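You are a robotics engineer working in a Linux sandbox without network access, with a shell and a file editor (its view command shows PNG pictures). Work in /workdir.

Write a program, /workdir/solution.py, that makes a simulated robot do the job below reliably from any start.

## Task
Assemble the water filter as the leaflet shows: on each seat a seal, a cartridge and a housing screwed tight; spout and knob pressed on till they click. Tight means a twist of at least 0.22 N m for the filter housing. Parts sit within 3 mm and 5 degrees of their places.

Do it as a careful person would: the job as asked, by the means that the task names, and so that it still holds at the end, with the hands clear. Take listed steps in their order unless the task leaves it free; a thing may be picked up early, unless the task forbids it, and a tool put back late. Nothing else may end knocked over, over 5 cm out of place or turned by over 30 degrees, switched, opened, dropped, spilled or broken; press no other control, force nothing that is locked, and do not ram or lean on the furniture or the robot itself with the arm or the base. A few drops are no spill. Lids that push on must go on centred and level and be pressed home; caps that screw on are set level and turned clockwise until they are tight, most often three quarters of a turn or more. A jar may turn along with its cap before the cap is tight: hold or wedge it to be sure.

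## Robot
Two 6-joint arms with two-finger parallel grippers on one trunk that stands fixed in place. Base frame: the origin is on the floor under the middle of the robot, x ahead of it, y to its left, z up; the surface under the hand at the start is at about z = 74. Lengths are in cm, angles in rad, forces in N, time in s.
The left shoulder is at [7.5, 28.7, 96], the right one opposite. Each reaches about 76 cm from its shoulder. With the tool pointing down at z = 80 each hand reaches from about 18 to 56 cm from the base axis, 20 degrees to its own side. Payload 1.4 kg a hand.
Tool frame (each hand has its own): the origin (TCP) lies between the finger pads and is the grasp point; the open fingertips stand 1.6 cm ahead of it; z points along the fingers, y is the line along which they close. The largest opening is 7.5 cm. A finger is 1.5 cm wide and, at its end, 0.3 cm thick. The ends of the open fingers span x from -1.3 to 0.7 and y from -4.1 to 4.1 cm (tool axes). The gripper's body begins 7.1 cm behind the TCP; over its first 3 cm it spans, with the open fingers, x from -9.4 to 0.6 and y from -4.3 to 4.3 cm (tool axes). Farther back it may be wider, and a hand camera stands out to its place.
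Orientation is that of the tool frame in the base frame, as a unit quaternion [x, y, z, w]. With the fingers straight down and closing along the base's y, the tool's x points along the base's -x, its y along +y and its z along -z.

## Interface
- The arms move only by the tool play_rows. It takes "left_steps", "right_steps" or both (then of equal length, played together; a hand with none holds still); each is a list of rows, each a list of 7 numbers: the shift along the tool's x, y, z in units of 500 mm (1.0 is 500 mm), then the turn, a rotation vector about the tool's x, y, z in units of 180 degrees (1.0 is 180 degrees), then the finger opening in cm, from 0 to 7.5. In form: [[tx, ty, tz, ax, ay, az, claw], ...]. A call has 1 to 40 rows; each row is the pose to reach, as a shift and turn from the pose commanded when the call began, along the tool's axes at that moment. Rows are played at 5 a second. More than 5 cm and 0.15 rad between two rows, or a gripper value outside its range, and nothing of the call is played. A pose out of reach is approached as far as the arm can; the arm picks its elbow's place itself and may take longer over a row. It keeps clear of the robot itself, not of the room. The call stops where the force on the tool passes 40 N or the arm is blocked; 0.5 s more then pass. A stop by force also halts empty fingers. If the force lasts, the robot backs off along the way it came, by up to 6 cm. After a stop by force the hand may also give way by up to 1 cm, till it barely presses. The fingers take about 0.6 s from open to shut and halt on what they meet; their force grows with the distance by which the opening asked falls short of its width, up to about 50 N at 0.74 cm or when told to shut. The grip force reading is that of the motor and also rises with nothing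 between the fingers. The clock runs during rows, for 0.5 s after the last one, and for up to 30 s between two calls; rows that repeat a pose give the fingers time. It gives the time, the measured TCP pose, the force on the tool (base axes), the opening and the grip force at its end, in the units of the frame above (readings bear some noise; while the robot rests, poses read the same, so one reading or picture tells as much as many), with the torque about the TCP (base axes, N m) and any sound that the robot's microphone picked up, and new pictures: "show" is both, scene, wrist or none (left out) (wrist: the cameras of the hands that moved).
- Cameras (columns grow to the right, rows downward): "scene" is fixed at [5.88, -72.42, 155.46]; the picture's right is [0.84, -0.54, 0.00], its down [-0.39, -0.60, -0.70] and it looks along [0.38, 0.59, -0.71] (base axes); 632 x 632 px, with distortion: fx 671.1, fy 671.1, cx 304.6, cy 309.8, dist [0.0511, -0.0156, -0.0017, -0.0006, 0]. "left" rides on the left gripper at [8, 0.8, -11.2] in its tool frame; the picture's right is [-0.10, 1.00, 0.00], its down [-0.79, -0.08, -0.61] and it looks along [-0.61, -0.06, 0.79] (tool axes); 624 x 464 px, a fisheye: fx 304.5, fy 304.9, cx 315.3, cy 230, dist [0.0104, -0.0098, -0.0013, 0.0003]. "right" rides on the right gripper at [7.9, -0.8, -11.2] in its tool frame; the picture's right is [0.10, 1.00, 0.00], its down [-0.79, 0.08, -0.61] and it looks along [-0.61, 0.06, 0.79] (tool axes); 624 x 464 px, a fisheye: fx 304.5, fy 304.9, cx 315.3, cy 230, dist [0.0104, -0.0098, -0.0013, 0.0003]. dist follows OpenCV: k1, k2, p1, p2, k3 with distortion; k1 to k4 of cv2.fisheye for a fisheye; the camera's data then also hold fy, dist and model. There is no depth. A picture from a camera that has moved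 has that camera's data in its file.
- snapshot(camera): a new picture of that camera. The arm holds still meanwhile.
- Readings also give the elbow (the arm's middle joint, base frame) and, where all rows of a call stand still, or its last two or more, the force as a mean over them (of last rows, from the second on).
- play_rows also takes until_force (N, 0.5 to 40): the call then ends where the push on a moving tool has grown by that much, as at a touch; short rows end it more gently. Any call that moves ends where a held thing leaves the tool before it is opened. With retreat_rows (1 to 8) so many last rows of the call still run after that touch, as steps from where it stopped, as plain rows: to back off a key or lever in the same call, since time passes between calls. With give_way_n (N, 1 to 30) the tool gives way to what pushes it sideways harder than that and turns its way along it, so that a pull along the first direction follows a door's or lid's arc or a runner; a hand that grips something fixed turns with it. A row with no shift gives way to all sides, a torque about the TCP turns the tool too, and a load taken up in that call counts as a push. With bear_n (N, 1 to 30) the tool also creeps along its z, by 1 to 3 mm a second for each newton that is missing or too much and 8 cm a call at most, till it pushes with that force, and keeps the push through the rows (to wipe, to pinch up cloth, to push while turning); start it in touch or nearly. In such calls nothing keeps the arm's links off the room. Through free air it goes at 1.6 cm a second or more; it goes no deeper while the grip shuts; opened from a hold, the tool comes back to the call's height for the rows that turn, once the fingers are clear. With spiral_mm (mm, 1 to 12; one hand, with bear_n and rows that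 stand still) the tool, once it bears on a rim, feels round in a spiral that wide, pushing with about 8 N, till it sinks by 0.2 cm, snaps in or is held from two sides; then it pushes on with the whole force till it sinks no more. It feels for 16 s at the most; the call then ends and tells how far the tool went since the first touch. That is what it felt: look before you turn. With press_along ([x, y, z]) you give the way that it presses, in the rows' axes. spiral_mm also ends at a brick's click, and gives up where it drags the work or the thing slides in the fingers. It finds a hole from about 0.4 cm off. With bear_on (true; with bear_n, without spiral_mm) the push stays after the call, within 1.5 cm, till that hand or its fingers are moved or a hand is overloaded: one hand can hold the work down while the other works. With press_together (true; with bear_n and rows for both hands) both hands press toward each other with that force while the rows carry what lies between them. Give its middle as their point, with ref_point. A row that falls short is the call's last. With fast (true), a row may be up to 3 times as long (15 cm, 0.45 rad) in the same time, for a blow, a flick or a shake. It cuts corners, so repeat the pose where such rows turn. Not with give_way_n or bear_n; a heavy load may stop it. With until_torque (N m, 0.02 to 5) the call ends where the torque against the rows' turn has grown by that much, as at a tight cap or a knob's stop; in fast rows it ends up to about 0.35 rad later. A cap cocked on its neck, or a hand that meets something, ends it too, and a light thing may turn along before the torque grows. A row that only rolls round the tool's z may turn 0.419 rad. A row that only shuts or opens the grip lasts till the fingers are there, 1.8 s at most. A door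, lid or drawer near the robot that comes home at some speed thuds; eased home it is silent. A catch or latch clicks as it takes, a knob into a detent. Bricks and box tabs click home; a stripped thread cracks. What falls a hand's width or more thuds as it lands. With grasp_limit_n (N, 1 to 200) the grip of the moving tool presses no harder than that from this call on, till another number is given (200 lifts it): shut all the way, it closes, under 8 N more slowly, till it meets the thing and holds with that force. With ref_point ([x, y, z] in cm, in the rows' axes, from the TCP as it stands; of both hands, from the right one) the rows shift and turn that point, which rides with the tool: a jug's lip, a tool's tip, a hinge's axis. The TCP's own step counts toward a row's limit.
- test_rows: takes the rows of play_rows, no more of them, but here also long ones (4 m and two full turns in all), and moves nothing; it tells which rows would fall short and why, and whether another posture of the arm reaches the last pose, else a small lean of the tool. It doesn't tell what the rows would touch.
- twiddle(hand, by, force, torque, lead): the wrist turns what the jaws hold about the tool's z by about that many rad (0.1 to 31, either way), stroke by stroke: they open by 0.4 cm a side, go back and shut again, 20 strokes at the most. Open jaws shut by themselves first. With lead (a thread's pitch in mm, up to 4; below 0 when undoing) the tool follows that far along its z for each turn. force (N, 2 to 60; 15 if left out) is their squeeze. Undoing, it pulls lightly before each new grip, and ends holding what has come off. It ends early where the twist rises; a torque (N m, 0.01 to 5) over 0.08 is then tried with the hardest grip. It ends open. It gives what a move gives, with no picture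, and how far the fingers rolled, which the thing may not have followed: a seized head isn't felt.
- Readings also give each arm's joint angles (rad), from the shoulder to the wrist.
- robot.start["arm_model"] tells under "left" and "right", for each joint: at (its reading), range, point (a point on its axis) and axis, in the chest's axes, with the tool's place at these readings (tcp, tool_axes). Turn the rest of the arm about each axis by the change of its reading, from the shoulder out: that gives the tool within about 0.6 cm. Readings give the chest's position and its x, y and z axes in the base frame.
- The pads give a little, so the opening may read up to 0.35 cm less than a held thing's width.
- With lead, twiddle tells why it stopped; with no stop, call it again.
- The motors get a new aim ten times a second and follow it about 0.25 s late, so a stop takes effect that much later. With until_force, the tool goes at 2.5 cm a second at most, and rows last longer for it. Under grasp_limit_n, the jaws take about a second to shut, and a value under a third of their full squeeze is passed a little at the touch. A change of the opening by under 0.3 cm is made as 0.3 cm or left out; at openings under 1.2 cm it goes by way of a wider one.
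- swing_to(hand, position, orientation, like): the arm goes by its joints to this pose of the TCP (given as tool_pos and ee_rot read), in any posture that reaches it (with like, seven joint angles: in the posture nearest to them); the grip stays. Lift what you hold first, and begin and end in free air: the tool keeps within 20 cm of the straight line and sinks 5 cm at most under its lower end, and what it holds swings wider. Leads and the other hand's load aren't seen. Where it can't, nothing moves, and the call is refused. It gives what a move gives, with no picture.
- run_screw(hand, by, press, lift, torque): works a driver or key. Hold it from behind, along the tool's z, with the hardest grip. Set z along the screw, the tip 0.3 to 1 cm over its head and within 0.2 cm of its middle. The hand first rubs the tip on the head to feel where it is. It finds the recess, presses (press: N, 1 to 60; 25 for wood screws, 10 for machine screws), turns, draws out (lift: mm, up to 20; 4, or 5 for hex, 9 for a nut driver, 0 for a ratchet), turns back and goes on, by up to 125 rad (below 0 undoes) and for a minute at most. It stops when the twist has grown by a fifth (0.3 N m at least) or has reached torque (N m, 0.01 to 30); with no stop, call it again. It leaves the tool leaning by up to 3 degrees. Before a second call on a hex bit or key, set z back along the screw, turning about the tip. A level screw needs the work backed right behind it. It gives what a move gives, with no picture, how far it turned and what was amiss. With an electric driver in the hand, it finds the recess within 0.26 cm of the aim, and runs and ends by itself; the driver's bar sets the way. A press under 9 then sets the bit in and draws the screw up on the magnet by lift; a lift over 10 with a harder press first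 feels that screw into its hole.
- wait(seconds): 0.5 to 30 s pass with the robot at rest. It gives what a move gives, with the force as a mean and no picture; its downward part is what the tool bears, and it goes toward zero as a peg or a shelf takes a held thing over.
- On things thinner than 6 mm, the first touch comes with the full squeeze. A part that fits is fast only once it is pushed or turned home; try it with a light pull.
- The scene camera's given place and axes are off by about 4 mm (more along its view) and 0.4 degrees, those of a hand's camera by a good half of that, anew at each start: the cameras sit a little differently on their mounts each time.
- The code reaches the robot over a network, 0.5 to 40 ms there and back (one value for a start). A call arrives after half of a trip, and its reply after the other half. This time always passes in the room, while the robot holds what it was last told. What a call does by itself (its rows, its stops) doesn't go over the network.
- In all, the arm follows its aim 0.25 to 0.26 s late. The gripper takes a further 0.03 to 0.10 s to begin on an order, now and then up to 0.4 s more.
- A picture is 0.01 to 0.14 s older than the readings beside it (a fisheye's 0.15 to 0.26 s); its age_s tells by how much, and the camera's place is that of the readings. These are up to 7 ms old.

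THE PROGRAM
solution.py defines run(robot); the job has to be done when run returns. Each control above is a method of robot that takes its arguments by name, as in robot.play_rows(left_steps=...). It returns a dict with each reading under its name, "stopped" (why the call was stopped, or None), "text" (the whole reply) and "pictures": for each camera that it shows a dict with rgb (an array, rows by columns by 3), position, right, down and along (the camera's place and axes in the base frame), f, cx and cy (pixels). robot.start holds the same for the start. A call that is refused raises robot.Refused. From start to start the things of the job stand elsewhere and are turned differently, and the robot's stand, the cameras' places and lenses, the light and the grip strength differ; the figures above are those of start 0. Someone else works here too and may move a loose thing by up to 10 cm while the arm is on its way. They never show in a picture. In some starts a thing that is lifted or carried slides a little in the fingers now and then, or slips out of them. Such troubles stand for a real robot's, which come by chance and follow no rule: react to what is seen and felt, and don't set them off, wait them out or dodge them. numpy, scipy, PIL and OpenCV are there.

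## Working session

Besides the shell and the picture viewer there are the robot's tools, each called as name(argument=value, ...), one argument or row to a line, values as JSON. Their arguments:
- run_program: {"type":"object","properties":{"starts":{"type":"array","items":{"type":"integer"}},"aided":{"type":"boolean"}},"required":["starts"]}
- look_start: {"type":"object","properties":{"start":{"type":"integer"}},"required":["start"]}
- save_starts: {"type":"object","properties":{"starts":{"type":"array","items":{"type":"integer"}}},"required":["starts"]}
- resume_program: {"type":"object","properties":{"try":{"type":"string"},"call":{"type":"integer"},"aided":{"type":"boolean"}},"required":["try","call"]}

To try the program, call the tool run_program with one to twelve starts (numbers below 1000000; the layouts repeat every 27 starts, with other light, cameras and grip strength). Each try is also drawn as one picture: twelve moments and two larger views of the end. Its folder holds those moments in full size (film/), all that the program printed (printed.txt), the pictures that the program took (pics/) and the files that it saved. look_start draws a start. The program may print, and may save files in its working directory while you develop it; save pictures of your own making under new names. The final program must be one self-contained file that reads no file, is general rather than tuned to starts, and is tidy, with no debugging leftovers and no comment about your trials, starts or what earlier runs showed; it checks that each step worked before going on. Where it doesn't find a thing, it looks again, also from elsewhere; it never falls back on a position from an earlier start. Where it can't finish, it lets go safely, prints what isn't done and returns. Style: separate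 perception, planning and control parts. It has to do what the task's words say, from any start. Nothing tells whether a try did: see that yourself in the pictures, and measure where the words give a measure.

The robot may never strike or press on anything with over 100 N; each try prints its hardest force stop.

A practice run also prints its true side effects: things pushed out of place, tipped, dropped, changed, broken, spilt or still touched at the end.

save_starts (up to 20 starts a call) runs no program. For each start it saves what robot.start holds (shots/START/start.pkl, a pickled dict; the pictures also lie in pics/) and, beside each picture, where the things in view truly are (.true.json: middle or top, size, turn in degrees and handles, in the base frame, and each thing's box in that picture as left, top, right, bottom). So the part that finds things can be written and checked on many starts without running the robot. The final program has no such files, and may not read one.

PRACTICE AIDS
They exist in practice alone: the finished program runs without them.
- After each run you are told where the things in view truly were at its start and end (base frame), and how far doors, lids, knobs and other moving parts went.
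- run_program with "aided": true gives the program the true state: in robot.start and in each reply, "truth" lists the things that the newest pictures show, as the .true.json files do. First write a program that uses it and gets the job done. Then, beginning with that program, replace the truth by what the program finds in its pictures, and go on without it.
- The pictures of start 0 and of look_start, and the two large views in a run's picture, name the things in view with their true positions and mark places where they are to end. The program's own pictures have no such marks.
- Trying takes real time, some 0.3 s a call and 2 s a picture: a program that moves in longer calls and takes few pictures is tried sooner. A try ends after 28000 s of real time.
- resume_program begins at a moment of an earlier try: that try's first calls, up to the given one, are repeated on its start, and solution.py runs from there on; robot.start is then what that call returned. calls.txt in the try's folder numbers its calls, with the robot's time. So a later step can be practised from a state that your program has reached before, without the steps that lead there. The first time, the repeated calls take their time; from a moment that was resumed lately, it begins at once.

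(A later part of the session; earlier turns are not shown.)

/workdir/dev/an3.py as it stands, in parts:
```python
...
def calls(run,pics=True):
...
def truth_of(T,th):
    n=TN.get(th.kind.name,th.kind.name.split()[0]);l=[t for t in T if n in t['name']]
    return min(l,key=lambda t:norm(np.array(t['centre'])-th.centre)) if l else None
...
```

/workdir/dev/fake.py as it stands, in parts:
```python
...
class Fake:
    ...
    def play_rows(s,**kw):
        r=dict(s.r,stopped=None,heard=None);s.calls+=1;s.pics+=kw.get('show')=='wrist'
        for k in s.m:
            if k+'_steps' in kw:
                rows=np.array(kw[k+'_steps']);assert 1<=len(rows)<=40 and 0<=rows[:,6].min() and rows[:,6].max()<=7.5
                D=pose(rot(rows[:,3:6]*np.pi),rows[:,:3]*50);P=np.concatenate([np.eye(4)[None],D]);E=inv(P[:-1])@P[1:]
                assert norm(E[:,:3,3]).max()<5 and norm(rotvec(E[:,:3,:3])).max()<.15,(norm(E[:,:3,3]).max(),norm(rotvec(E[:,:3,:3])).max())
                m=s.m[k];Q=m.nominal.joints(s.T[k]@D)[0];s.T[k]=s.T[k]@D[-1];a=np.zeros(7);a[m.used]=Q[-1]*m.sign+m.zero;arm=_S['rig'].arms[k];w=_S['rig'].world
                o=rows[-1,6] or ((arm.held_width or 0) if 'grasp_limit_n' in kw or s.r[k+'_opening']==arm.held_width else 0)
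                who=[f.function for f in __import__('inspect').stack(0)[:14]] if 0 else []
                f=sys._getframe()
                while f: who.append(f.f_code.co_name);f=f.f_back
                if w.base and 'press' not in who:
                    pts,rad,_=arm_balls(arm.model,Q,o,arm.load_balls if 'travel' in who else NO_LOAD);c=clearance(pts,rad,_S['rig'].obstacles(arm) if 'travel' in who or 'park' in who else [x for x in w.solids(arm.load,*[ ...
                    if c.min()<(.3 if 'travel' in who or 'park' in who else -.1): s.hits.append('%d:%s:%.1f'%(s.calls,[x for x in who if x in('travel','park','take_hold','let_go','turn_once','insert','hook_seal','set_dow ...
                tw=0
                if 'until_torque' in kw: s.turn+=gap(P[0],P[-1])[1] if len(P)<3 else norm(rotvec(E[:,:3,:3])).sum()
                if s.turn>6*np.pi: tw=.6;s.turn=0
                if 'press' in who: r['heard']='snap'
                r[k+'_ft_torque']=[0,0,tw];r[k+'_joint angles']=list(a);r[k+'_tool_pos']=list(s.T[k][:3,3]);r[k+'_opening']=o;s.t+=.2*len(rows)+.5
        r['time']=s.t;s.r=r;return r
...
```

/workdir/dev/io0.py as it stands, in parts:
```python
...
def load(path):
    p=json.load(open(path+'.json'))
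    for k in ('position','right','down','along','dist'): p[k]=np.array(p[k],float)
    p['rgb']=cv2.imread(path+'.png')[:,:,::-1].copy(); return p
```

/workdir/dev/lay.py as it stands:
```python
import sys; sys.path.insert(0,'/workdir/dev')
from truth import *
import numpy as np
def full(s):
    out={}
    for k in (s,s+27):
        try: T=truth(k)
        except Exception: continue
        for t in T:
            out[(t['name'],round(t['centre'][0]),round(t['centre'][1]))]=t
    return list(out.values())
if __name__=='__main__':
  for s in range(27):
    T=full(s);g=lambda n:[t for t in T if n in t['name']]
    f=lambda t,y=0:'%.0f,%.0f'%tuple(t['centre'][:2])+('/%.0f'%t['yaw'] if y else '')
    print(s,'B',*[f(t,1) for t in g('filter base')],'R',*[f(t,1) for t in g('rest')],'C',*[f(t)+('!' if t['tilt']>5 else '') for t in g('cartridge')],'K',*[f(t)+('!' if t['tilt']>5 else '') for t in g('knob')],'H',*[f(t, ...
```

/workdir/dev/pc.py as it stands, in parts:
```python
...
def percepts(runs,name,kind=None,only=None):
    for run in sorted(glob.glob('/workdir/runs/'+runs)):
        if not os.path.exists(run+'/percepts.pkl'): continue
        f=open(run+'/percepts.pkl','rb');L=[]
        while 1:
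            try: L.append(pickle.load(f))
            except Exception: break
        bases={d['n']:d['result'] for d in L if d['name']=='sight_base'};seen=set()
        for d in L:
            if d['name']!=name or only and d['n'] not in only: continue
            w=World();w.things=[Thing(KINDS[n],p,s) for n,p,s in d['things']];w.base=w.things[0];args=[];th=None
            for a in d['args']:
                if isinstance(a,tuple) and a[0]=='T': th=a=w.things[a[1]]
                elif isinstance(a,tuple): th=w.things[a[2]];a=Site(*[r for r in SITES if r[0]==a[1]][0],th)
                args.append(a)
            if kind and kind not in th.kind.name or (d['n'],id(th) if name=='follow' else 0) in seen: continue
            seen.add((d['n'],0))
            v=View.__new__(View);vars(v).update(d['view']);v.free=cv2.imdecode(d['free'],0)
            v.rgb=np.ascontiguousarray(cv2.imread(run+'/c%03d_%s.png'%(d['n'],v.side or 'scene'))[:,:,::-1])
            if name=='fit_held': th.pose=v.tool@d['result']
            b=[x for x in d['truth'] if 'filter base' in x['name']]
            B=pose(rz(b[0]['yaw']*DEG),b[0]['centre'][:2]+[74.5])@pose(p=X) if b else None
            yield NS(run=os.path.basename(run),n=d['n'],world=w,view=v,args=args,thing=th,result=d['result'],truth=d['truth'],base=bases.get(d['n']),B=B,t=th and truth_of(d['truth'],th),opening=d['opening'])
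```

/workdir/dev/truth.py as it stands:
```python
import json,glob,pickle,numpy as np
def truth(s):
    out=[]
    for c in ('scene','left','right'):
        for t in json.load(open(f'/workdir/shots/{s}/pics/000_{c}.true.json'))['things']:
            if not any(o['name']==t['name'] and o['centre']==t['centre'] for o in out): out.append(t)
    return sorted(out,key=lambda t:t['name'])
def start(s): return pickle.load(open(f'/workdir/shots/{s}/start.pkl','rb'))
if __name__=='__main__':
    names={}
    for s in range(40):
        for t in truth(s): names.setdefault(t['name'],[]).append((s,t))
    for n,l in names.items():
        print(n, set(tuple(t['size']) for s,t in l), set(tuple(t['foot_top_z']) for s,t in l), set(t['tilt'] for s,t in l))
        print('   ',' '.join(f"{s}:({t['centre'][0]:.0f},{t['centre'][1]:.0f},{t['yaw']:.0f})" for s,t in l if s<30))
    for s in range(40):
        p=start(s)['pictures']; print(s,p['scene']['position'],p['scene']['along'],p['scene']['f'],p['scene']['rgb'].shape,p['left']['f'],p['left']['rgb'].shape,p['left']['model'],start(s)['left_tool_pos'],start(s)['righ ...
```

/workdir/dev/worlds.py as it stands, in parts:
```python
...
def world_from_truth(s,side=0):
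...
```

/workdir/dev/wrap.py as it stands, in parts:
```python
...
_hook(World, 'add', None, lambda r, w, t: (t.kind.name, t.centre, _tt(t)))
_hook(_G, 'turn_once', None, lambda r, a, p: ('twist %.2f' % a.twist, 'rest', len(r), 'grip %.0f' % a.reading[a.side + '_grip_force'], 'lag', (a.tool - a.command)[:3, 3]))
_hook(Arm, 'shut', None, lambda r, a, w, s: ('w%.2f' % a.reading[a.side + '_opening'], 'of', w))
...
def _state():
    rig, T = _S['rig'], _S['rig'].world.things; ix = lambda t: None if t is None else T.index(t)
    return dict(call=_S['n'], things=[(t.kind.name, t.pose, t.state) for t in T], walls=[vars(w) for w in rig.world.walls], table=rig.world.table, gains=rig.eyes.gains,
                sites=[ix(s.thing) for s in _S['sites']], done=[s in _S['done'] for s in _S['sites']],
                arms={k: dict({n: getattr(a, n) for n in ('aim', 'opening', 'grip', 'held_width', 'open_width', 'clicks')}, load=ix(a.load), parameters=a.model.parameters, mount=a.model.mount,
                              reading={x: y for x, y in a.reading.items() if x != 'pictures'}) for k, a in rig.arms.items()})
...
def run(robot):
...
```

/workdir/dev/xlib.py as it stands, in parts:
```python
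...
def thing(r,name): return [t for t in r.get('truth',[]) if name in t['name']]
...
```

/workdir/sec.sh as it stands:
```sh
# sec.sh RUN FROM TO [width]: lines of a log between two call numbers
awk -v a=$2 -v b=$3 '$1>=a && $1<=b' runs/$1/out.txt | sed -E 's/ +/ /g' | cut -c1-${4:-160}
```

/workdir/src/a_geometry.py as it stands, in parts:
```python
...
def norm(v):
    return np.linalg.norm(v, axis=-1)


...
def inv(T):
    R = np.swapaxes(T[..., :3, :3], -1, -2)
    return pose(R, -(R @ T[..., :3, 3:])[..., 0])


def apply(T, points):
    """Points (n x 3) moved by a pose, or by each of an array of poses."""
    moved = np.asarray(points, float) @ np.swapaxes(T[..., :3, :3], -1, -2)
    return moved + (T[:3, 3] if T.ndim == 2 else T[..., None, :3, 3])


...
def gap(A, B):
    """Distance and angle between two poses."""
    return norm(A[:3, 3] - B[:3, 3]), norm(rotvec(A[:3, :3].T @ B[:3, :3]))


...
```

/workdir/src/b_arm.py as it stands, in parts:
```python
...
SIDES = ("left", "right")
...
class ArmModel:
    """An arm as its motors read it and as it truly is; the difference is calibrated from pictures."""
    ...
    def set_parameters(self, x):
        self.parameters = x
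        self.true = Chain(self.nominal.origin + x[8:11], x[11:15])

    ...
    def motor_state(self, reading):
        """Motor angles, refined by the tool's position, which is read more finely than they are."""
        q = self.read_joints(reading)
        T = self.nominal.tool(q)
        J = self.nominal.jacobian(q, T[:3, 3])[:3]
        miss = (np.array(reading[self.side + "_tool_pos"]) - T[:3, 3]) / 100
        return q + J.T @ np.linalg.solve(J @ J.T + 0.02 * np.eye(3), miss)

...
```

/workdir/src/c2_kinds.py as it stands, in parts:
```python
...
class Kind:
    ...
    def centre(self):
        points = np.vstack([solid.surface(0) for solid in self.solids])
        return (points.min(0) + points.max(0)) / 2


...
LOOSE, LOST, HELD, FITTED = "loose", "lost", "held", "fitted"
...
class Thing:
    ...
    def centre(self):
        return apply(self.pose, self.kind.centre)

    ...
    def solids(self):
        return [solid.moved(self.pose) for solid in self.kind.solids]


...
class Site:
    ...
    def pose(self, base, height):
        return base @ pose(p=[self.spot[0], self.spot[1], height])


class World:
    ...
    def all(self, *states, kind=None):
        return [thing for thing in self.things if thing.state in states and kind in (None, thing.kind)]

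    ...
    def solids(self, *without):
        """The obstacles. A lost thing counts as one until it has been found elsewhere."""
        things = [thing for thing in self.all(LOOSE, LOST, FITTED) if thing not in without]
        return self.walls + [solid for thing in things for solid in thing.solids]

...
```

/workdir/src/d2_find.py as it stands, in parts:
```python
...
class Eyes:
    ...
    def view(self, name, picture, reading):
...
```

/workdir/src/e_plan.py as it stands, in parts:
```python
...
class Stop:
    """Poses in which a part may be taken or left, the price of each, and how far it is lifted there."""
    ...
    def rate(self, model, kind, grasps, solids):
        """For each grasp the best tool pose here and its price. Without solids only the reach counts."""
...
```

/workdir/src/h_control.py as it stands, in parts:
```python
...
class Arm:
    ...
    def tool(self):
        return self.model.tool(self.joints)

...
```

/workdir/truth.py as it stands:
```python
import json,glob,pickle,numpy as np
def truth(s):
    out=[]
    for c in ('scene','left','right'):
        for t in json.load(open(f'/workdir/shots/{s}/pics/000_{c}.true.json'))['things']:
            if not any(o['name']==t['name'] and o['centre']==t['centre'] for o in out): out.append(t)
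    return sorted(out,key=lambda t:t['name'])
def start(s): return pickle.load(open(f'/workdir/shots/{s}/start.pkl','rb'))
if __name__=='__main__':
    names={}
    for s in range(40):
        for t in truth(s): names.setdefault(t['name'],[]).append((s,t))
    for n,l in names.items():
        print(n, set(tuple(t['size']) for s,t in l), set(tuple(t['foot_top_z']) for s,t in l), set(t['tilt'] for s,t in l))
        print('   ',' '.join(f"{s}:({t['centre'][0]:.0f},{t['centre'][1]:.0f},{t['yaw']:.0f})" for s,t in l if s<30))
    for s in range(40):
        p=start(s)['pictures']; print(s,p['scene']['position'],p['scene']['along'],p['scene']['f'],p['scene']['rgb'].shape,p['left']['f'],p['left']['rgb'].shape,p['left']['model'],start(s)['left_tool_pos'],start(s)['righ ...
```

View /workdir/v/a.png

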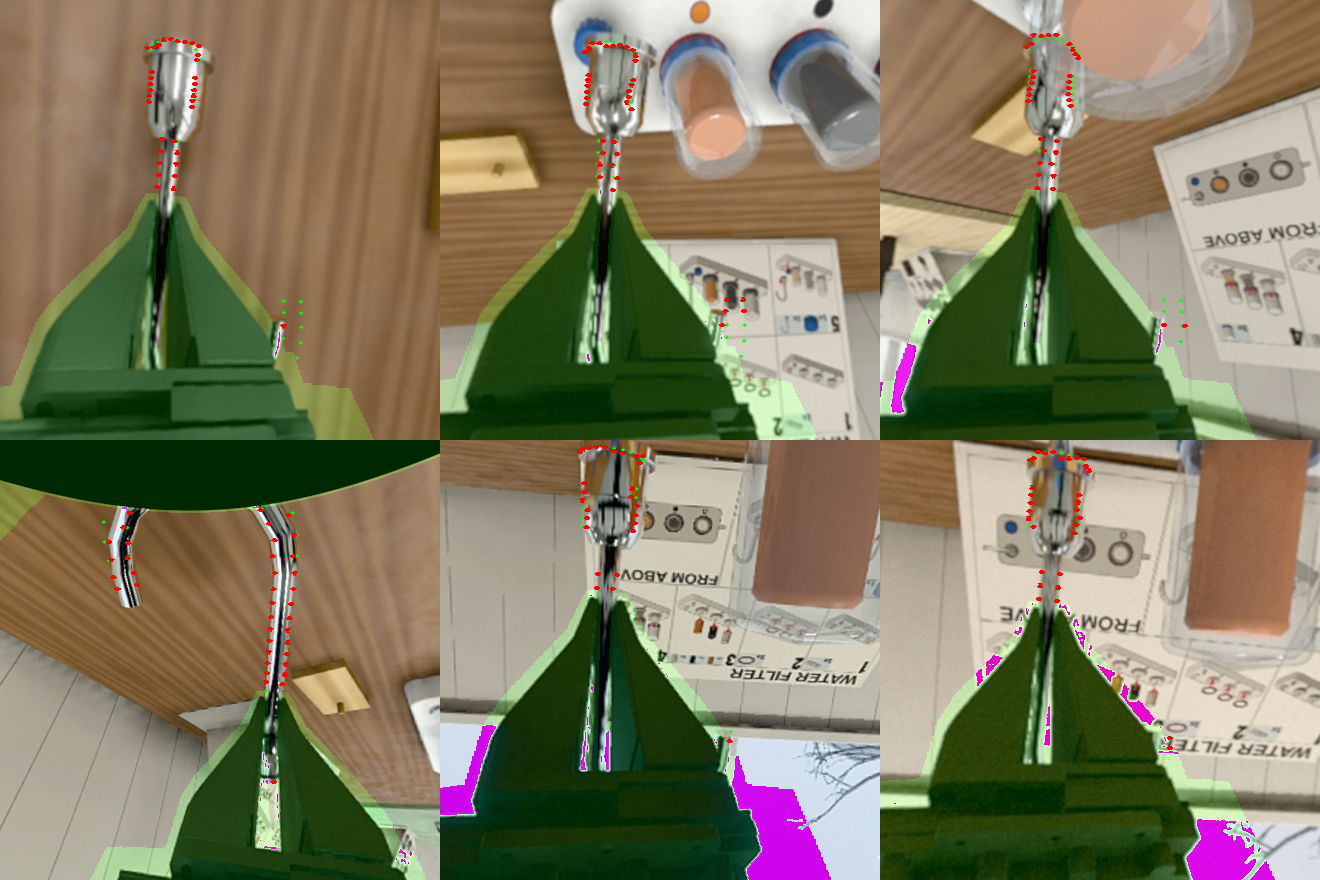

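```bash
cd /workdir && cat > dev/t4.py <<'E'
exec(open('/workdir/dev/pc.py').read())
# per grasp: true in-hand centre (via base sighting) against the grasp prior and the running estimate
last=None;rows=[]
def flush():
    if rows: print(head,' '.join(rows))
for d in percepts(sys.argv[1],'fit_held',sys.argv[2]):
    g=d.args[1]
    if last is None or gap(g,last)[0]>.25 or gap(g,last)[1]>.06 or d.n>ln+5 or d.run!=lr:
        flush();rows=[];prior=g;head='%s:%d'%(d.run[9:],d.n)
    last=d.result;ln=d.n;lr=d.run
    if d.base is None or d.B is None or not d.t: continue
    M=d.B@inv(d.base)@d.view.tool;c=apply(inv(M),d.t['centre']);k=d.thing.kind
    f=lambda G:'%.1f,%.1f,%d'%(*(apply(G,k.centre)-c)[[0,2]],np.degrees(np.arccos((M@G)[2,2]))-d.t['tilt'])
    if len(rows)<4: rows.append('[%d P %s E %s]'%(d.n,f(prior),f(d.result)))
flush()
E
for k in seal cartr housing knob spout; do echo $k; python3 dev/t4.py '027*' $k | sed 's/0\./\./g; s/-\.0/0/g;s/\([ ,]\)\.0/\10/g'; done
```

```text
seal
1:18 [19 P .9,-.4,0 E .1,-.2,0] [20 P .9,-.4,1 E .1,-.2,0] [21 P 1.0,-.4,1 E .1,-.1,0]
1:45 [46 P .8,-.5,0 E 0,-.3,0] [47 P .7,-.6,0 E 0,-.3,0] [48 P .8,-.4,0 E .1,-.2,0] [49 P .8,-.4,1 E 0,-.2,0]
1:59 [60 P .9,-.4,0 E .2,-.2,0] [61 P .8,-.4,0 E .1,-.3,0] [62 P .8,-.5,1 E .3,-.5,0]
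12:18 [19 P .9,-.7,0 E .2,-.4,0] [20 P .8,-.6,1 E .1,-.3,0] [21 P .9,-.5,2 E .1,-.2,0]
12:32 [33 P 1.1,-.2,0 E .1,.1,0] [34 P 1.0,-.3,2 E 0,0,0] [35 P 1.0,-.2,2 E .1,-.1,0] [36 P 1.0,-.2,1 E 0,-.1,0]
12:46 [47 P .9,-.2,0 E .1,0,0] [48 P 1.0,-.3,2 E 0,0,0] [49 P 1.0,-.3,2 E 0,0,0]
18:18 [19 P .7,-.3,2 E .2,-.3,0] [20 P .6,-.3,3 E .1,-.3,0] [21 P .7,-.3,3 E .2,-.3,0]
18:48 [49 P .6,-.4,-5 E .2,-.3,0] [50 P .6,-.4,4 E .2,-.1,0] [51 P .5,-.4,3 E .2,-.2,0] [52 P .5,-.4,4 E .2,-.2,0]
18:64 [65 P .1,-.4,-2 E .1,-.2,0] [66 P 0,-.3,2 E 0,0,0] [67 P .1,-.3,3 E .1,-.2,0]
21:18 [19 P 1.0,-.2,0 E .1,-.3,-1] [20 P 1.0,-.2,0 E .1,-.2,0] [21 P 1.0,-.2,0 E .1,-.1,0]
21:32 [33 P 1.0,-.1,2 E 0,-.1,0] [34 P 1.0,-.1,2 E .1,-.1,0] [35 P 1.0,-.1,2 E 0,-.1,0]
21:44 [45 P 1.0,-.3,0 E .2,-.5,0] [46 P 1.0,-.2,3 E .2,-.3,1] [47 P 1.0,-.2,2 E .1,-.3,0]
cartr
1:91 [92 P -.1,-.2,0 E 0,-.2,1] [93 P -.1,-.3,0 E .1,-.2,0] [94 P -.1,-.3,1 E 0,-.2,0] [95 P -.1,-.3,0 E .1,-.1,0]
1:105 [106 P .4,0,0 E .2,-.2,0] [107 P .3,0,0 E .2,-.2,0] [108 P .2,0,0 E .1,-.2,0] [110 P .1,.1,0 E 0,-.1,0]
1:139 [140 P .1,-.4,0 E .2,-.2,0] [141 P 0,-.4,0 E .1,-.2,0] [142 P -.1,-.4,0 E 0,-.2,0]
12:59 [60 P 0,0,-1 E 0,-.3,-1] [61 P .1,0,-1 E .1,0,0] [62 P .1,0,-1 E .1,-.1,-2]
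12:75 [76 P .2,.2,0 E .1,.2,0] [77 P .1,.3,0 E .1,.2,0] [78 P .1,.2,0 E .1,.1,0] [79 P .1,.2,0 E 0,.2,0]
12:88 [89 P .2,-.6,0 E .2,-.1,0] [90 P .1,-.6,0 E .1,0,0] [91 P .1,-.6,0 E .1,.1,0] [92 P .1,-.6,0 E .1,.1,0]
18:78 [79 P -.2,0,0 E -.1,-.3,-1] [80 P -.1,.1,0 E -.1,-.1,-1] [81 P -.1,0,0 E -.1,-.2,0] [82 P -.1,.1,-1 E -.1,-.2,-1]
18:95 [96 P 0,-.5,0 E .3,-.2,0] [97 P -.1,-.6,0 E 0,.2,6] [98 P -.1,-.5,0 E 0,.2,-4] [99 P -.1,-.5,0 E -.1,.2,-7]
18:109 [110 P -.1,-.9,0 E 0,-.5,0] [111 P -.2,-.9,0 E .2,-.3,0] [112 P -.2,-.9,0 E .2,-.3,0] [113 P -.1,-.9,0 E .2,-.3,0]
21:58 [59 P -.2,.3,0 E 0,0,0] [60 P -.1,.3,-1 E 0,-.1,-1] [61 P -.1,.3,0 E 0,-.1,0]
21:70 [71 P .1,-.2,0 E .1,0,0] [72 P .1,-.2,0 E .1,-.1,0] [73 P 0,-.2,0 E 0,-.1,-1] [74 P .1,-.2,0 E .1,-.1,-1]
21:84 [85 P .3,-.2,0 E .2,-.3,1] [86 P .2,-.1,0 E .1,-.2,0] [87 P .2,-.2,0 E .1,-.2,-1] [89 P .4,-.2,0 E .3,-.3,0]
housing
1:153 [154 P -.1,0,0 E -.1,.1,5] [155 P -.1,0,0 E -.2,.1,-4] [157 P 0,.2,0 E -.1,.3,-4] [158 P 0,.2,0 E -.1,.2,-3]
1:212 [213 P .2,-.2,0 E .3,-.5,-3] [214 P 0,-.3,0 E 0,-.2,1] [216 P 0,-.1,0 E 0,.1,-1] [217 P 0,-.2,0 E 0,-.2,0]
12:103 [104 P -.1,.1,0 E .2,-.7,-6] [105 P -.1,.2,0 E .2,-.6,-6] [107 P -.1,.2,0 E 0,.4,5] [108 P -.1,.2,0 E -.1,.2,-4]
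12:220 [221 P 0,-.2,0 E -.1,-.2,1] [224 P .1,0,0 E 0,0,0] [225 P .1,.1,0 E 0,.1,0] [226 P .1,0,0 E 0,0,0]
12:278 [279 P -.1,0,0 E -.5,.4,0] [280 P 0,.1,0 E -.5,.6,-5] [283 P 0,0,0 E -.7,.7,-8]
18:140 [141 P .4,.1,0 E -.1,.4,3] [142 P .4,.1,0 E 0,.2,-1] [144 P .3,.1,0 E 0,.1,-3] [145 P .4,.1,0 E 0,.1,-2]
18:269 [270 P .3,.2,0 E .2,.7,4] [271 P .3,.2,0 E .2,.6,4] [272 P 0,.1,0 E 0,.1,-1] [274 P 0,.3,0 E 0,.1,0]
21:113 [114 P .1,.4,0 E -.5,.8,-7] [115 P 0,.4,0 E -.6,.9,-3] [117 P .1,.3,0 E -.6,.8,-10] [118 P 0,.4,0 E -.7,.9,-10]
21:189 [190 P 0,.1,0 E .1,-.1,0] [193 P -.1,.1,1 E 0,0,0]
21:246 [247 P .1,.1,0 E 0,.4,2] [248 P .1,.2,0 E 0,.3,-1]
21:250 [250 P 0,-.1,-1 E .1,-.3,0] [251 P 0,0,-2 E .1,-.6,0] [252 P 0,0,-2 E .2,-.5,-6]
knob
1:266 [267 P 0,-.2,0 E .1,-.1,0] [268 P 0,-.2,0 E .1,-.2,0] [269 P .1,-.3,0 E .1,-.3,0] [270 P .1,-.3,0 E .2,-.2,0]
12:395 [396 P 0,-.2,0 E .1,0,0] [397 P -.1,-.1,1 E -.2,.3,0] [398 P 0,-.1,0 E 0,.2,0] [399 P 0,-.1,0 E -.1,.2,0]
18:347 [348 P .1,-.1,0 E 0,0,1] [349 P .1,-.1,0 E 0,0,-1] [350 P .1,0,0 E 0,.1,0]
21:293 [294 P -.1,-.1,0 E 0,0,1] [295 P -.2,-.1,0 E .1,-.2,0] [297 P 0,-.3,0 E .3,-.5,0] [298 P 0,-.3,1 E .2,-.5,-1]
spout
12:420 [421 P .4,-.3,0 E .5,-.3,1]
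12:430 [431 P .1,-.3,0 E .1,-.2,4] [432 P .1,-.3,0 E .1,-.4,5] [433 P 0,-.3,0 E -.1,-.3,-4]
12:434 [434 P 0,-.1,-1 E 0,.2,-1] [436 P 0,0,-2 E .1,.4,0] [437 P 0,-.1,0 E 0,.3,-1] [439 P .1,0,1 E -.2,.2,-1]
12:478 [479 P .1,0,0 E -.2,-.1,2] [480 P 0,-.1,1 E -.3,-.4,5] [481 P -.1,0,0 E -.4,-.3,-4]
12:482 [482 P -.3,-.3,-2 E -.3,0,0] [483 P -.3,-.2,2 E -.3,.1,0] [484 P -.3,-.2,1 E -.3,.1,-1] [486 P -.3,-.2,2 E -.2,.1,-2]
18:366 [367 P .2,-.7,0 E .3,-.7,0] [368 P .1,-.9,0 E .3,-.8,0] [369 P .1,-.7,1 E .4,-.4,0] [370 P .1,-.7,2 E .3,-.4,-3]
21:341 [342 P -.5,-.4,-2 E 1.0,.6,-23] [343 P -.5,-.3,-2 E 1.1,.7,-21] [344 P -.4,-.4,-2 E 1.2,.7,-16] [345 P -.4,-.4,-2 E 1.4,.5,-19]
```

```bash
cd /workdir && cat > dev/t5.py <<'E'
exec(open('/workdir/dev/pc.py').read())
# in-hand true centre by motor kinematics, from the shut call on: shows real slides
for run in sorted(glob.glob('/workdir/runs/'+sys.argv[1])):
    name=os.path.basename(run);L=calls(name);st=pickle.load(open(sorted(glob.glob(run+'/s[0-9]*.pkl'))[0],'rb'));M={}
    for s in SIDES: M[s]=ArmModel(L[0][2],s);M[s].set_parameters(st['arms'][s]['parameters'])
    firsts={}
    for d in percepts(name,'fit_held'): firsts[d.n]=d
    for n,d in firsts.items():
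        if 'grasp_limit_n' not in L[n-1][1]: continue
        s=d.view.side;out=[];c0=None
        for m in range(n-2,n+4):
            r=L[m][2];T=M[s].tool(M[s].motor_state(r));d.thing.pose=T@d.args[1];t=truth_of(r['truth'],d.thing)
            if not t or norm(t['centre']-d.thing.centre)>3: out.append('-');continue
            c=apply(inv(T),t['centre']);c0=c if c0 is None else c0;out.append('%.1f,%.1f,%.1f'%tuple(c-c0))
            if m==n-2: p=d.thing.centre-t['centre']
        print(name[9:],n,d.thing.kind.name[:5],'lean%d'%np.degrees(np.arccos(-d.view.tool[2,2])),'pz %.1f'%p[2],' | '.join(out[1:]).replace('0.','.').replace('-.0','0').replace('.0','0'))
E
python3 dev/t5.py '027*'
```

```text
1 18 seal lean10 pz 0.5 -.8,-.2,0 | -.9,-.2,0 | -20,-.5,0 | -2.2,-.6,0 | -2.2,-.6,-.1
1 38 seal lean9 pz 0.9 -.2,.3,.1 | -.4,.3,.2 | - | - | -
1 45 seal lean10 pz 0.7 -.8,.1,0 | -.9,.1,.1 | -1.7,-.8,.1 | -1.7,-.7,.1 | -1.8,-.5,0
1 59 seal lean19 pz 0.2 -.9,-.2,.2 | -.9,-.2,.3 | -.7,-.7,-.2 | -.4,-10,0 | -.5,-1.1,0
1 91 orang lean38 pz 0.2 0,0,-.1 | 0,.1,.1 | -.6,1.2,.7 | -.6,.9,.8 | -.5,10,.8
1 105 black lean29 pz -0.2 0,.3,0 | 0,.2,-.1 | -.4,10,.7 | -.6,1.1,.7 | -.6,1.2,.7
1 139 white lean20 pz 0.0 0,.2,.2 | .1,.2,.3 | -.8,.8,.7 | -.7,.6,.8 | -.7,.7,.8
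1 153 housi lean37 pz -0.1 0,0,-.1 | 0,0,-.1 | .2,-.7,.5 | .2,-.7,.7 | .2,-.7,.8
1 212 housi lean37 pz 0.1 0,-.3,0 | 0,-.3,.1 | -.7,-.8,-.1 | -.7,-.8,0 | -.6,-.9,.1
1 266 knob lean44 pz 0.2 -.1,.4,0 | 0,.1,.1 | .6,.3,-.2 | .7,.3,-.2 | .6,.3,-.2
12 18 seal lean10 pz 0.5 -.8,0,0 | -.8,.1,.1 | -.7,.7,.1 | -.5,.7,-.1 | -.5,.6,-.2
12 32 seal lean10 pz 0.3 -10,.3,.1 | -.9,.3,.1 | -.9,1.3,-.1 | -.8,1.5,-.2 | -.9,1.6,-.2
12 46 seal lean10 pz 0.3 -.8,.1,.1 | -.8,.2,.1 | -10,1.5,-.1 | -.8,1.7,-.2 | -.8,1.7,-.2
12 59 orang lean30 pz -0.3 0,-.1,0 | .2,-.1,0 | .7,.9,.2 | .7,.9,.1 | .7,10,.1
12 75 black lean0 pz 0.0 0,0,0 | .1,0,.1 | .8,-.2,-.2 | .8,-.1,-.2 | .8,-.2,-.1
12 88 white lean0 pz 0.5 0,.3,-.1 | 0,.2,-.1 | .2,.3,.4 | .3,.3,.2 | .4,.3,.1
12 103 housi lean37 pz -0.4 0,.2,0 | -.1,0,.1 | -.1,-.4,.6 | -.4,-.3,.6 | -.3,-.4,.6
12 220 housi lean33 pz -0.1 -.1,0,-.1 | -.1,-.1,-.1 | -.1,-.5,.3 | -.1,-.4,.6 | -.1,-.4,.5
12 267 housi lean20 pz 0.4 -.1,.2,.3 | -.1,0,.4 | .1,-1.2,.5 | .1,-1.2,.5 | .2,-.7,1.3
12 278 housi lean19 pz -0.1 0,0,0 | .1,-.1,.1 | .6,-.3,.1 | .7,0,-.1 | .7,0,-.1
12 395 knob lean38 pz 0.1 -.1,0,-.1 | -.1,-.1,-.1 | .5,-.6,0 | .6,-.8,-.1 | .4,-.7,0
12 420 spout lean23 pz -0.2 0,0,0 | .1,.1,.1 | .2,.4,.1 | .2,.3,.1 | .2,.3,0
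12 430 spout lean31 pz -0.2 0,0,0 | -.1,-.1,.1 | .2,-.6,.7 | .2,-.6,.8 | -.1,-.8,.8
12 478 spout lean31 pz -0.4 0,-.1,0 | 0,-.2,.1 | 0,-.6,.7 | .2,-.5,.6 | -.1,-.7,.5
18 18 seal lean30 pz -0.0 -.4,0,.2 | -.6,-.2,.2 | -1.5,-.5,.5 | -1.5,-.3,.7 | -1.6,-.3,.7
18 48 seal lean30 pz 0.4 -.7,0,.2 | -.6,0,.2 | -.4,.1,-.2 | -.5,.2,-.2 | -.5,.2,-.2
18 64 seal lean45 pz 0.6 -.3,.2,0 | -.4,.1,.1 | .1,-.3,-.3 | -.1,-.3,-.5 | -.1,-.4,-.5
18 78 orang lean52 pz -0.1 0,.1,0 | .1,0,0 | -.4,.8,.4 | 0,1.2,.5 | 0,1.2,.6
18 95 black lean44 pz 0.3 .1,.3,-.1 | .1,.3,0 | -.1,.2,.2 | .2,.4,.2 | .1,.4,.2
18 109 white lean37 pz 0.5 .1,.3,.1 | 0,.3,.2 | .1,.3,.1 | .1,.4,.2 | .2,.4,.2
18 130 housi lean29 pz 0.7 0,0,.1 | .1,.1,.1 | -.1,-1.6,-.8 | 0,-1.6,-.6 | 0,-1.6,-.8
18 140 housi lean44 pz -0.5 0,0,0 | .1,-.1,0 | -.4,-.3,.4 | -.2,0,.3 | -.1,0,.4
18 269 housi lean39 pz -0.2 0,.3,-.1 | .1,.3,0 | -.5,-1.1,.1 | -.5,-1.1,.1 | 0,-10,.4
18 347 knob lean38 pz 0.3 -.1,0,-.1 | .1,.2,.1 | -1.1,.6,.4 | -1.1,.5,.4 | -1.1,.5,.5
18 366 spout lean30 pz 0.6 0,.2,-.1 | .1,.2,0 | .3,-.6,10 | .5,-.7,1.3 | .5,-.5,1.2
21 18 seal lean10 pz 0.3 -.8,-.1,.1 | -.8,-.2,.1 | -1.9,-1.4,.2 | -1.9,-1.2,.2 | -1.9,-1.2,.1
21 32 seal lean10 pz 0.1 -.8,-.2,0 | -.8,-.2,0 | -1.8,-2.2,.1 | -1.8,-2.5,-.1 | -1.7,-2.6,-.1
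21 44 seal lean10 pz 0.3 -10,.2,.1 | -.9,.3,.1 | -.8,2.7,-.1 | -1.2,2.6,-.5 | -1.3,2.7,-.4
21 58 orang lean30 pz -0.4 .1,.1,0 | .2,.1,.1 | .6,1.1,-.6 | 1.1,1.4,-.2 | 1.1,1.4,-.2
21 70 black lean18 pz -0.0 0,0,0 | .1,0,.1 | 1.4,.7,0 | 1.2,10,-.3 | 1.2,10,-.3
21 84 white lean29 pz -0.4 .2,0,.1 | .3,0,.1 | 1.5,.2,-.4 | 1.9,.3,-.6 | 1.9,.3,-.7
21 103 housi lean29 pz 0.3 0,-.1,0 | 0,-.2,0 | 1.7,.1,-.4 | 20,-.8,.9 | 2.1,-.6,10
21 113 housi lean19 pz -0.3 -.1,.1,-.2 | .1,.1,-.2 | 1.1,1.3,0 | 1.2,1.5,-.3 | 1.2,1.6,-.3
21 189 housi lean29 pz -0.1 .2,-.1,.1 | .1,0,.2 | .5,1.6,1.4 | .9,20,1.5 | .9,2.1,1.5
21 235 housi lean30 pz 0.1 .1,-.2,0 | .1,-.2,0 | .7,-1.9,.1 | 10,-1.9,.3 | .9,-20,.3
21 246 housi lean37 pz -0.2 0,0,0 | -.1,.1,.1 | 0,1.6,1.4 | .1,1.4,1.7 | .1,1.3,1.7
21 293 knob lean44 pz -0.0 -.1,.1,0 | .1,.1,0 | -.8,-.1,.4 | -.1,.6,.8 | 0,.6,.7
21 341 spout lean28 pz 0.1 0,.1,0 | 0,0,.1 | -1.4,-10,-.1 | -.5,-.4,-.4 | -.5,-.4,-.4
```

```bash
cd /workdir && sh sec.sh 027_start12 278 392 150 | awk '!/ follow |fit_held|shut|plan_leg/' | sed -E 's/sight_base \[[^]]*\] [0-9.]+//; s/turn_once //' | awk '/twist/{c++; if(c%3!=1) next} {print}' | head -60; grep -n "housing" runs/027_start12/printed.txt | tail -3
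```

```text
279  0.99/0.40 0.94/0.33 held at [4.2 -6.86 12.17] tilt [20. -10.] | T [5.5 -8.2 11.95] tilt 22 yaw -125 
279 put_on t848
280  1.00/0.22 held at [5.66 0.4 13.56] tilt [2. 0.] | T [5.1 0.3 13.85] tilt 7 yaw -171 
282 sight_base NONE 0.06/0.68 0.03/0.65 0.07/0.68 
283  1.00/0.04 held at [6.32 0. 5.56] tilt [-1. -0.] | T [5.3 0. 5.85] tilt 9 yaw -171 
284 sight_base NONE 0.05/0.67 0.03/0.64 0.04/0.67 
287 -- screw_tight t870
287 plan_stroke left want -360 0.5 lean10 205 deg 7.4 
287 plan_stroke right want -360 1.5 lean19 165 deg 7.4 
288  0.85/0.73 0.99/0.58 
288 fit_seated [-0. -0.04 4.01] tilt [-0. -3.] yaw 0 0.76/1.00 0.76/1.00 | T [6.1 0. 3.65] tilt 0 yaw -171 
288 begin_stroke t876
289  0.98/0.49 
292 twist 0.03 rest 0 grip 28 lag [0.04 -0.19 -0.11] 
304 twist 0.06 rest 0 grip 26 lag [-0. -0.13 -0.11] 
316 twist 0.02 rest 0 grip 28 lag [-0.01 -0.17 -0.03] 
327 MISHAP the housing does not get tight
329 -- screw_tight t1047
329 plan_stroke left want -360 0.5 lean10 205 deg 7.4 
329 plan_stroke right want -360 1.4 lean10 180 deg 7.4 
330  0.94/0.74 0.97/0.58 
330 fit_seated [-0.01 0.01 3.99] tilt [0. -2.] yaw 0 0.85/1.00 0.85/1.00 | T [6.1 0.1 3.65] tilt 0 yaw 145 
330 begin_stroke t1051
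331  0.96/0.48 
334 twist 0.13 rest 0 grip 27 lag [0.15 0. 0.12] 
346 twist 0.01 rest 0 grip 27 lag [0.03 -0.19 -0.13] 
358 twist 0.05 rest 0 grip 27 lag [0.05 0.06 0.21] 
369 MISHAP the housing does not get tight
371 -- screw_tight t1221
371 plan_stroke left want -360 0.5 lean10 205 deg 7.4 
371 plan_stroke right want -360 1.4 lean10 180 deg 7.4 
372  0.95/0.74 0.98/0.58 
372 fit_seated [0. -0.02 4.11] tilt [-0. -1.] yaw 0 0.77/1.00 0.76/1.00 | T [6.1 0. 4.05] tilt 0 yaw 106 
372 begin_stroke t1224
373  0.96/0.49 
376 twist 0.10 rest 0 grip 27 lag [-0.06 -0.02 -0.24] 
384 !! stopped in row 19 (left hand): the torque grew by the amount asked; the commanded pose is 
389  1.00/0.35 0.97/0.28 
389 fit_seated [0.01 0.05 3.66] tilt [-1. 0.] yaw 0 0.71/0.86 0.74/0.86 | T [6.1 0. 3.65] tilt 0 yaw -65 
389 ===== knob t1279 cpu32
391  0.89/0.61 0.99/0.43 
391 pick_up t1284
9:housing on seat 3, attempt 1: the housing does not get tight
10:housing on seat 3, attempt 2: the housing does not get tight
13:Not done: housing on seat 2
```

```bash
cd /workdir && cat dev/worlds.py dev/pl1.py; cat dev/fake.py; python3 - <<'E'
import cv2,numpy as np
I=[cv2.imread('shots/%d/pics/000_scene.png'%s) for s in (5,7,8)]
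cv2.imwrite('v/a.png',np.hstack([i[60:560,60:620] for i in I]))
E
```

```text
# worlds from truth (spout side from detection where known, else both)
from lay import full
def world_from_truth(s,side=0):
    T=full(s);w=World();b=[t for t in T if 'filter base' in t['name']][0];w.place_base(pose(rz(b['yaw']*DEG),b['centre'][:2]+[74.5])@pose(p=X))
    for t in T:
        n=t['name'];c=np.array(t['centre']);Rz=rz(t['yaw']*DEG);th=None
        if 'rest' in n: th=Thing(SEAL_REST,pose(Rz,[c[0],c[1],74]))
        elif 'holder' in n: th=Thing(HOLDER,pose(Rz,[c[0],c[1],74]))
        elif 'sealing' in n: th=Thing(SEAL,pose(Rz,c-.23*Z))
        elif 'knob' in n: th=Thing(KNOB,pose(Rz,[c[0],c[1],74]))
        elif 'cartridge' in n: th=Thing([k for k in CARTRIDGES if k.name.split()[0]==n.split()[0]][0],pose(Rz,[c[0],c[1],74]))
        elif 'housing' in n: th=Thing(HOUSING,pose(Rz@ry(t['tilt']*DEG),c)@pose(p=-5*Z))
        elif 'swivel' in n:
            R=SPOUT_TRUE[s] if s in SPOUT_TRUE else Rz@rx(t["tilt"]*DEG)
            th=Thing(SPOUT,pose(R,c)@pose(p=[-2.5,0,-8]))
        if th and w.lacks(th.kind): w.things.append(th)
    bx=w.base.pose[0,3];w.walls=FURNITURE+[box((0,12),(-22,22),(0,32)).moved(pose(ry(15*DEG),[bx+22,w.base.pose[1,3],TABLE]))]
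    front=min(t.centre[0] for t in w.things)-6
    P=box_corners(np.arange(10,100,2),np.arange(-70,70,2),[TABLE]);w.table=P[(P[:,0]>front+6.5)&(P[:,0]<bx+15)&(abs(P[:,1])<52)]
    return w
SPOUT_TRUE={}
exec(open('/workdir/dev/an3.py').read());exec(open('/workdir/dev/worlds.py').read())
def lean(T): return np.degrees(np.arccos(-T[2,2]))
for s in map(int,sys.argv[1:]):
    st=start(s);models={k:ArmModel(st,k) for k in SIDES};w=world_from_truth(s);sites=[Site(*r) for r in SITES];o=[];t0=time.process_time()
    y=lambda x:x.pose(w.base.pose,0)[1,3]
    order=sites[:3]+sorted(sites[3:6],key=y)+sorted(sites[6:9],key=lambda x:-y(x))+sites[9:]
    for site in order:
        things=w.all(LOOSE,kind=site.kind);txt=site.kind.name[:2]+':'
        if not things: o.append(txt+'none');continue
        for n in range(4):
            legs=[l for l in (plan_leg(w,models,t,site) for t in things) if l]
            if not legs: txt+='FAIL';break
            l=min(legs,key=lambda l:l.price);things=[l.thing];l.thing.pose=l.leave@inv(l.take)@l.thing.pose
            txt+=(l.side[0] if l.stop.site else l.side[0].upper())+('%.0f'%lean(l.leave) if l.stop.site else '')
            if n==0: p=l.price
            if l.stop.site: l.thing.pose=site.pose(w.base.pose,site.rest);l.thing.state=FITTED;txt+='(%.1f)'%p;break
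        o.append(txt)
    print(s,'t%.0f'%(time.process_time()-t0),*o,flush=True)
# kinematic stand-in with perfect perception: tests the logic and the planning on a layout
import sys,os,io,time
exec(open('/workdir/dev/an3.py').read());exec(open('/workdir/dev/worlds.py').read())
class Fake:
    offline=1
    class Refused(Exception): pass
    def __init__(s,n):
        s.start=start(n);s.m={k:ArmModel(s.start,k) for k in SIDES};s.T={k:s.m[k].nominal.tool(s.m[k].motor_state(s.start)) for k in s.m};s.r=dict(s.start);s.t=0;s.calls=s.pics=0;s.turn=0;s.hits=[];s.least=9
    def snapshot(s,**kw): s.pics+=1;return dict(text='',pictures=s.r['pictures'])
    def play_rows(s,**kw):
        r=dict(s.r,stopped=None,heard=None);s.calls+=1;s.pics+=kw.get('show')=='wrist'
        for k in s.m:
            if k+'_steps' in kw:
                rows=np.array(kw[k+'_steps']);assert 1<=len(rows)<=40 and 0<=rows[:,6].min() and rows[:,6].max()<=7.5
                D=pose(rot(rows[:,3:6]*np.pi),rows[:,:3]*50);P=np.concatenate([np.eye(4)[None],D]);E=inv(P[:-1])@P[1:]
                assert norm(E[:,:3,3]).max()<5 and norm(rotvec(E[:,:3,:3])).max()<.15,(norm(E[:,:3,3]).max(),norm(rotvec(E[:,:3,:3])).max())
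                m=s.m[k];Q=m.nominal.joints(s.T[k]@D)[0];s.T[k]=s.T[k]@D[-1];a=np.zeros(7);a[m.used]=Q[-1]*m.sign+m.zero;arm=_S['rig'].arms[k];w=_S['rig'].world
                o=rows[-1,6] or ((arm.held_width or 0) if 'grasp_limit_n' in kw or s.r[k+'_opening']==arm.held_width else 0)
                who=[f.function for f in __import__('inspect').stack(0)[:14]] if 0 else []
                f=sys._getframe()
                while f: who.append(f.f_code.co_name);f=f.f_back
                if w.base and 'press' not in who:
                    pts,rad,_=arm_balls(arm.model,Q,o,arm.load_balls if 'travel' in who else NO_LOAD);c=clearance(pts,rad,_S['rig'].obstacles(arm) if 'travel' in who or 'park' in who else [x for x in w.solids(arm.load,*[t for t in w.things if t is not w.base and norm(t.centre-arm.tool[:3,3])<9])]).min(1)
                    if c.min()<(.3 if 'travel' in who or 'park' in who else -.1): s.hits.append('%d:%s:%.1f'%(s.calls,[x for x in who if x in('travel','park','take_hold','let_go','turn_once','insert','hook_seal','set_down','pick_up','screw_tight','press_home')][0],c.min()))
                tw=0
                if 'until_torque' in kw: s.turn+=gap(P[0],P[-1])[1] if len(P)<3 else norm(rotvec(E[:,:3,:3])).sum()
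                if s.turn>6*np.pi: tw=.6;s.turn=0
                if 'press' in who: r['heard']='snap'
                r[k+'_ft_torque']=[0,0,tw];r[k+'_joint angles']=list(a);r[k+'_tool_pos']=list(s.T[k][:3,3]);r[k+'_opening']=o;s.t+=.2*len(rows)+.5
        r['time']=s.t;s.r=r;return r
class V: pass
def _view(s,name,p,r):
    v=V();v.side=name
    if name in SIDES: m=s.models[name];v.joints=m.motor_state(r);v.tool=m.tool(v.joints);v.eye=m.camera(v.joints)[:3,3];v.cover=lambda h:0
    return v
Eyes.view=_view
follow=lambda w,v,t:t.pose
review=lambda w,v:False
sight_base=lambda w,v,k=None:w.base.pose
fit_held=lambda w,v,t,g:g
def fit_seated(w,v,s,b):
    T=inv(w.base.pose)@s.thing.pose
    if s.kind is HOUSING and getattr(s,'seen',0): T[2,3]=3.6
    s.seen=1;return T
def _sv(rig):
    rig.tour();w=world_from_truth(N);rig.world.__dict__.update(w.__dict__)
Rig.survey=_sv;Rig.search=lambda r,k:0
exec(compile(open('/workdir/dev/wrap.py').read(),'wrap.py','exec'))
os.makedirs('/tmp/fake',exist_ok=True)
for N in map(int,sys.argv[1:]):
    _S.update(n=0,depth=0,out=open('/tmp/fake/%d.txt'%N,'w'));R=Fake(N);t0=time.process_time();run(R);print('layout',N,'t%.0f calls %d pics %d cpu %.0f'%(R.t,R.calls,R.pics,time.process_time()-t0),*R.hits,flush=True)
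```

View /workdir/v/a.png

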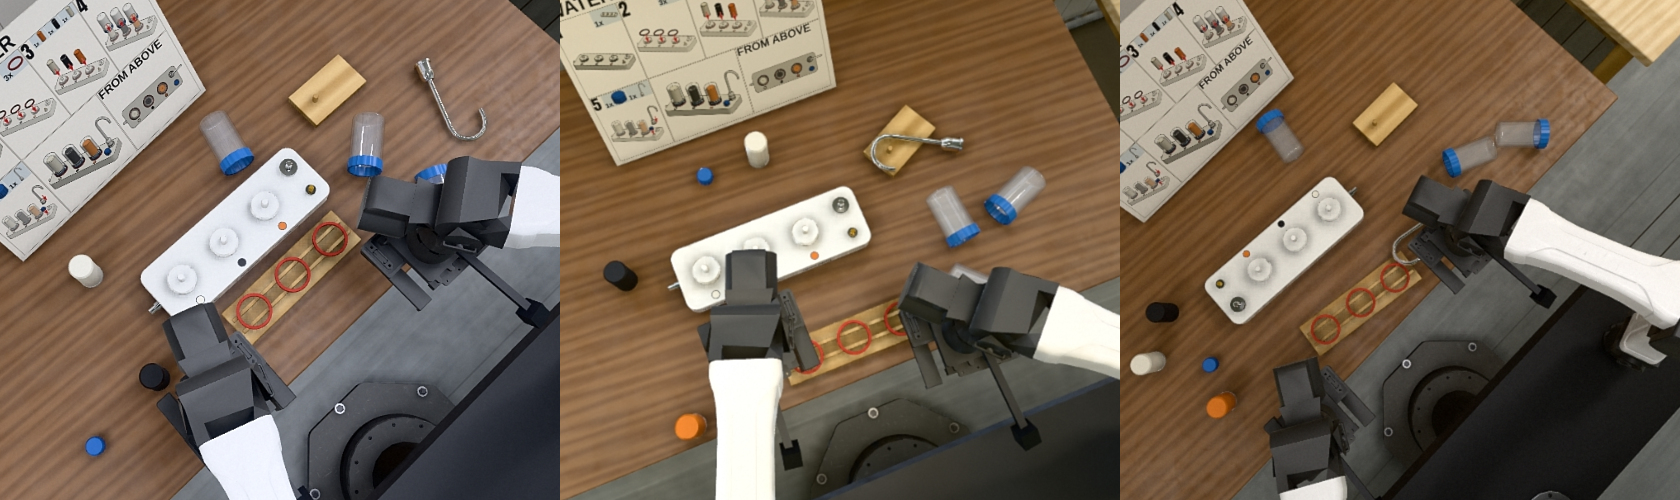

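```bash
cd /workdir && cat > dev/t6.py <<'E'
exec(open('/workdir/dev/an3.py').read());exec(open('/workdir/dev/worlds.py').read())
def lean(T): return np.degrees(np.arccos(-T[2,2]))
for s in range(27):
    st=start(s);models={k:ArmModel(st,k) for k in SIDES};w=world_from_truth(s)
    for th in w.all(LOOSE):
        k=th.kind
        if k.grasps is None: continue
        r=min(norm((th.centre-m.true.origin)[:2]) for m in models.values())
        if r<60: continue
        best=[]
        for side,m in models.items():
            tools,pr=Stop(th.pose[None],slack=.2).rate(m,k,k.grasps,w.solids(th));best.append((pr.min(),side[0],round(lean(tools[pr.argmin()]))))
        print(s,k.name[:5],th.centre[:2].round(),'r%.0f'%r,'base',w.base.centre[:2].round(),'%.1f %s %d'%min(best),end=' ; ')
E
python3 dev/t6.py
```

```text
1 spout [ 69. -17.] r64 base [53. -3.] 2.3 r 45 ; 2 knob [62.  2.] r63 base [44. -3.] 0.3 l 38 ; 5 housi [71. -9.] r68 base [58.  1.] inf l 135 ; 5 white [69. 22.] r64 base [58.  1.] 0.3 l 45 ; 6 white [61.  2.] r62 base [47. -7.] 0.3 l 38 ; 7 knob [73. 18.] r68 base [56. 13.] inf l 135 ; 7 white [73.  8.] r70 base [56. 13.] inf l 135 ; 8 black [69. 24.] r63 base [61. -1.] 0.3 l 45 ; 8 housi [ 77. -16.] r73 base [61. -1.] inf l 135 ; 9 black [65.  2.] r65 base [48. -7.] 0.3 l 45 ; 9 white [63. -8.] r61 base [48. -7.] 0.3 r 38 ; 10 black [66. 28.] r60 base [53.  4.] 0.3 l 38 ; 10 spout [ 73. -21.] r68 base [53.  4.] 2.0 r 45 ; 10 white [67. 11.] r64 base [53.  4.] 0.3 l 45 ; 11 black [66. 27.] r60 base [55.  3.] 0.3 l 38 ; 11 spout [ 67. -32.] r61 base [55.  3.] 0.0 r 42 ; 13 orang [61. -1.] r62 base [48.  3.] 0.3 r 38 ; 13 spout [ 68. -25.] r62 base [48.  3.] 1.5 r 43 ; 21 white [66. 25.] r60 base [47. -4.] 0.3 l 38 ; 23 housi [ 66. -34.] r61 base [58. -4.] 0.2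 r 47 ; 23 orang [68. 20.] r62 base [58. -4.] 0.3 l 38 ; 
```

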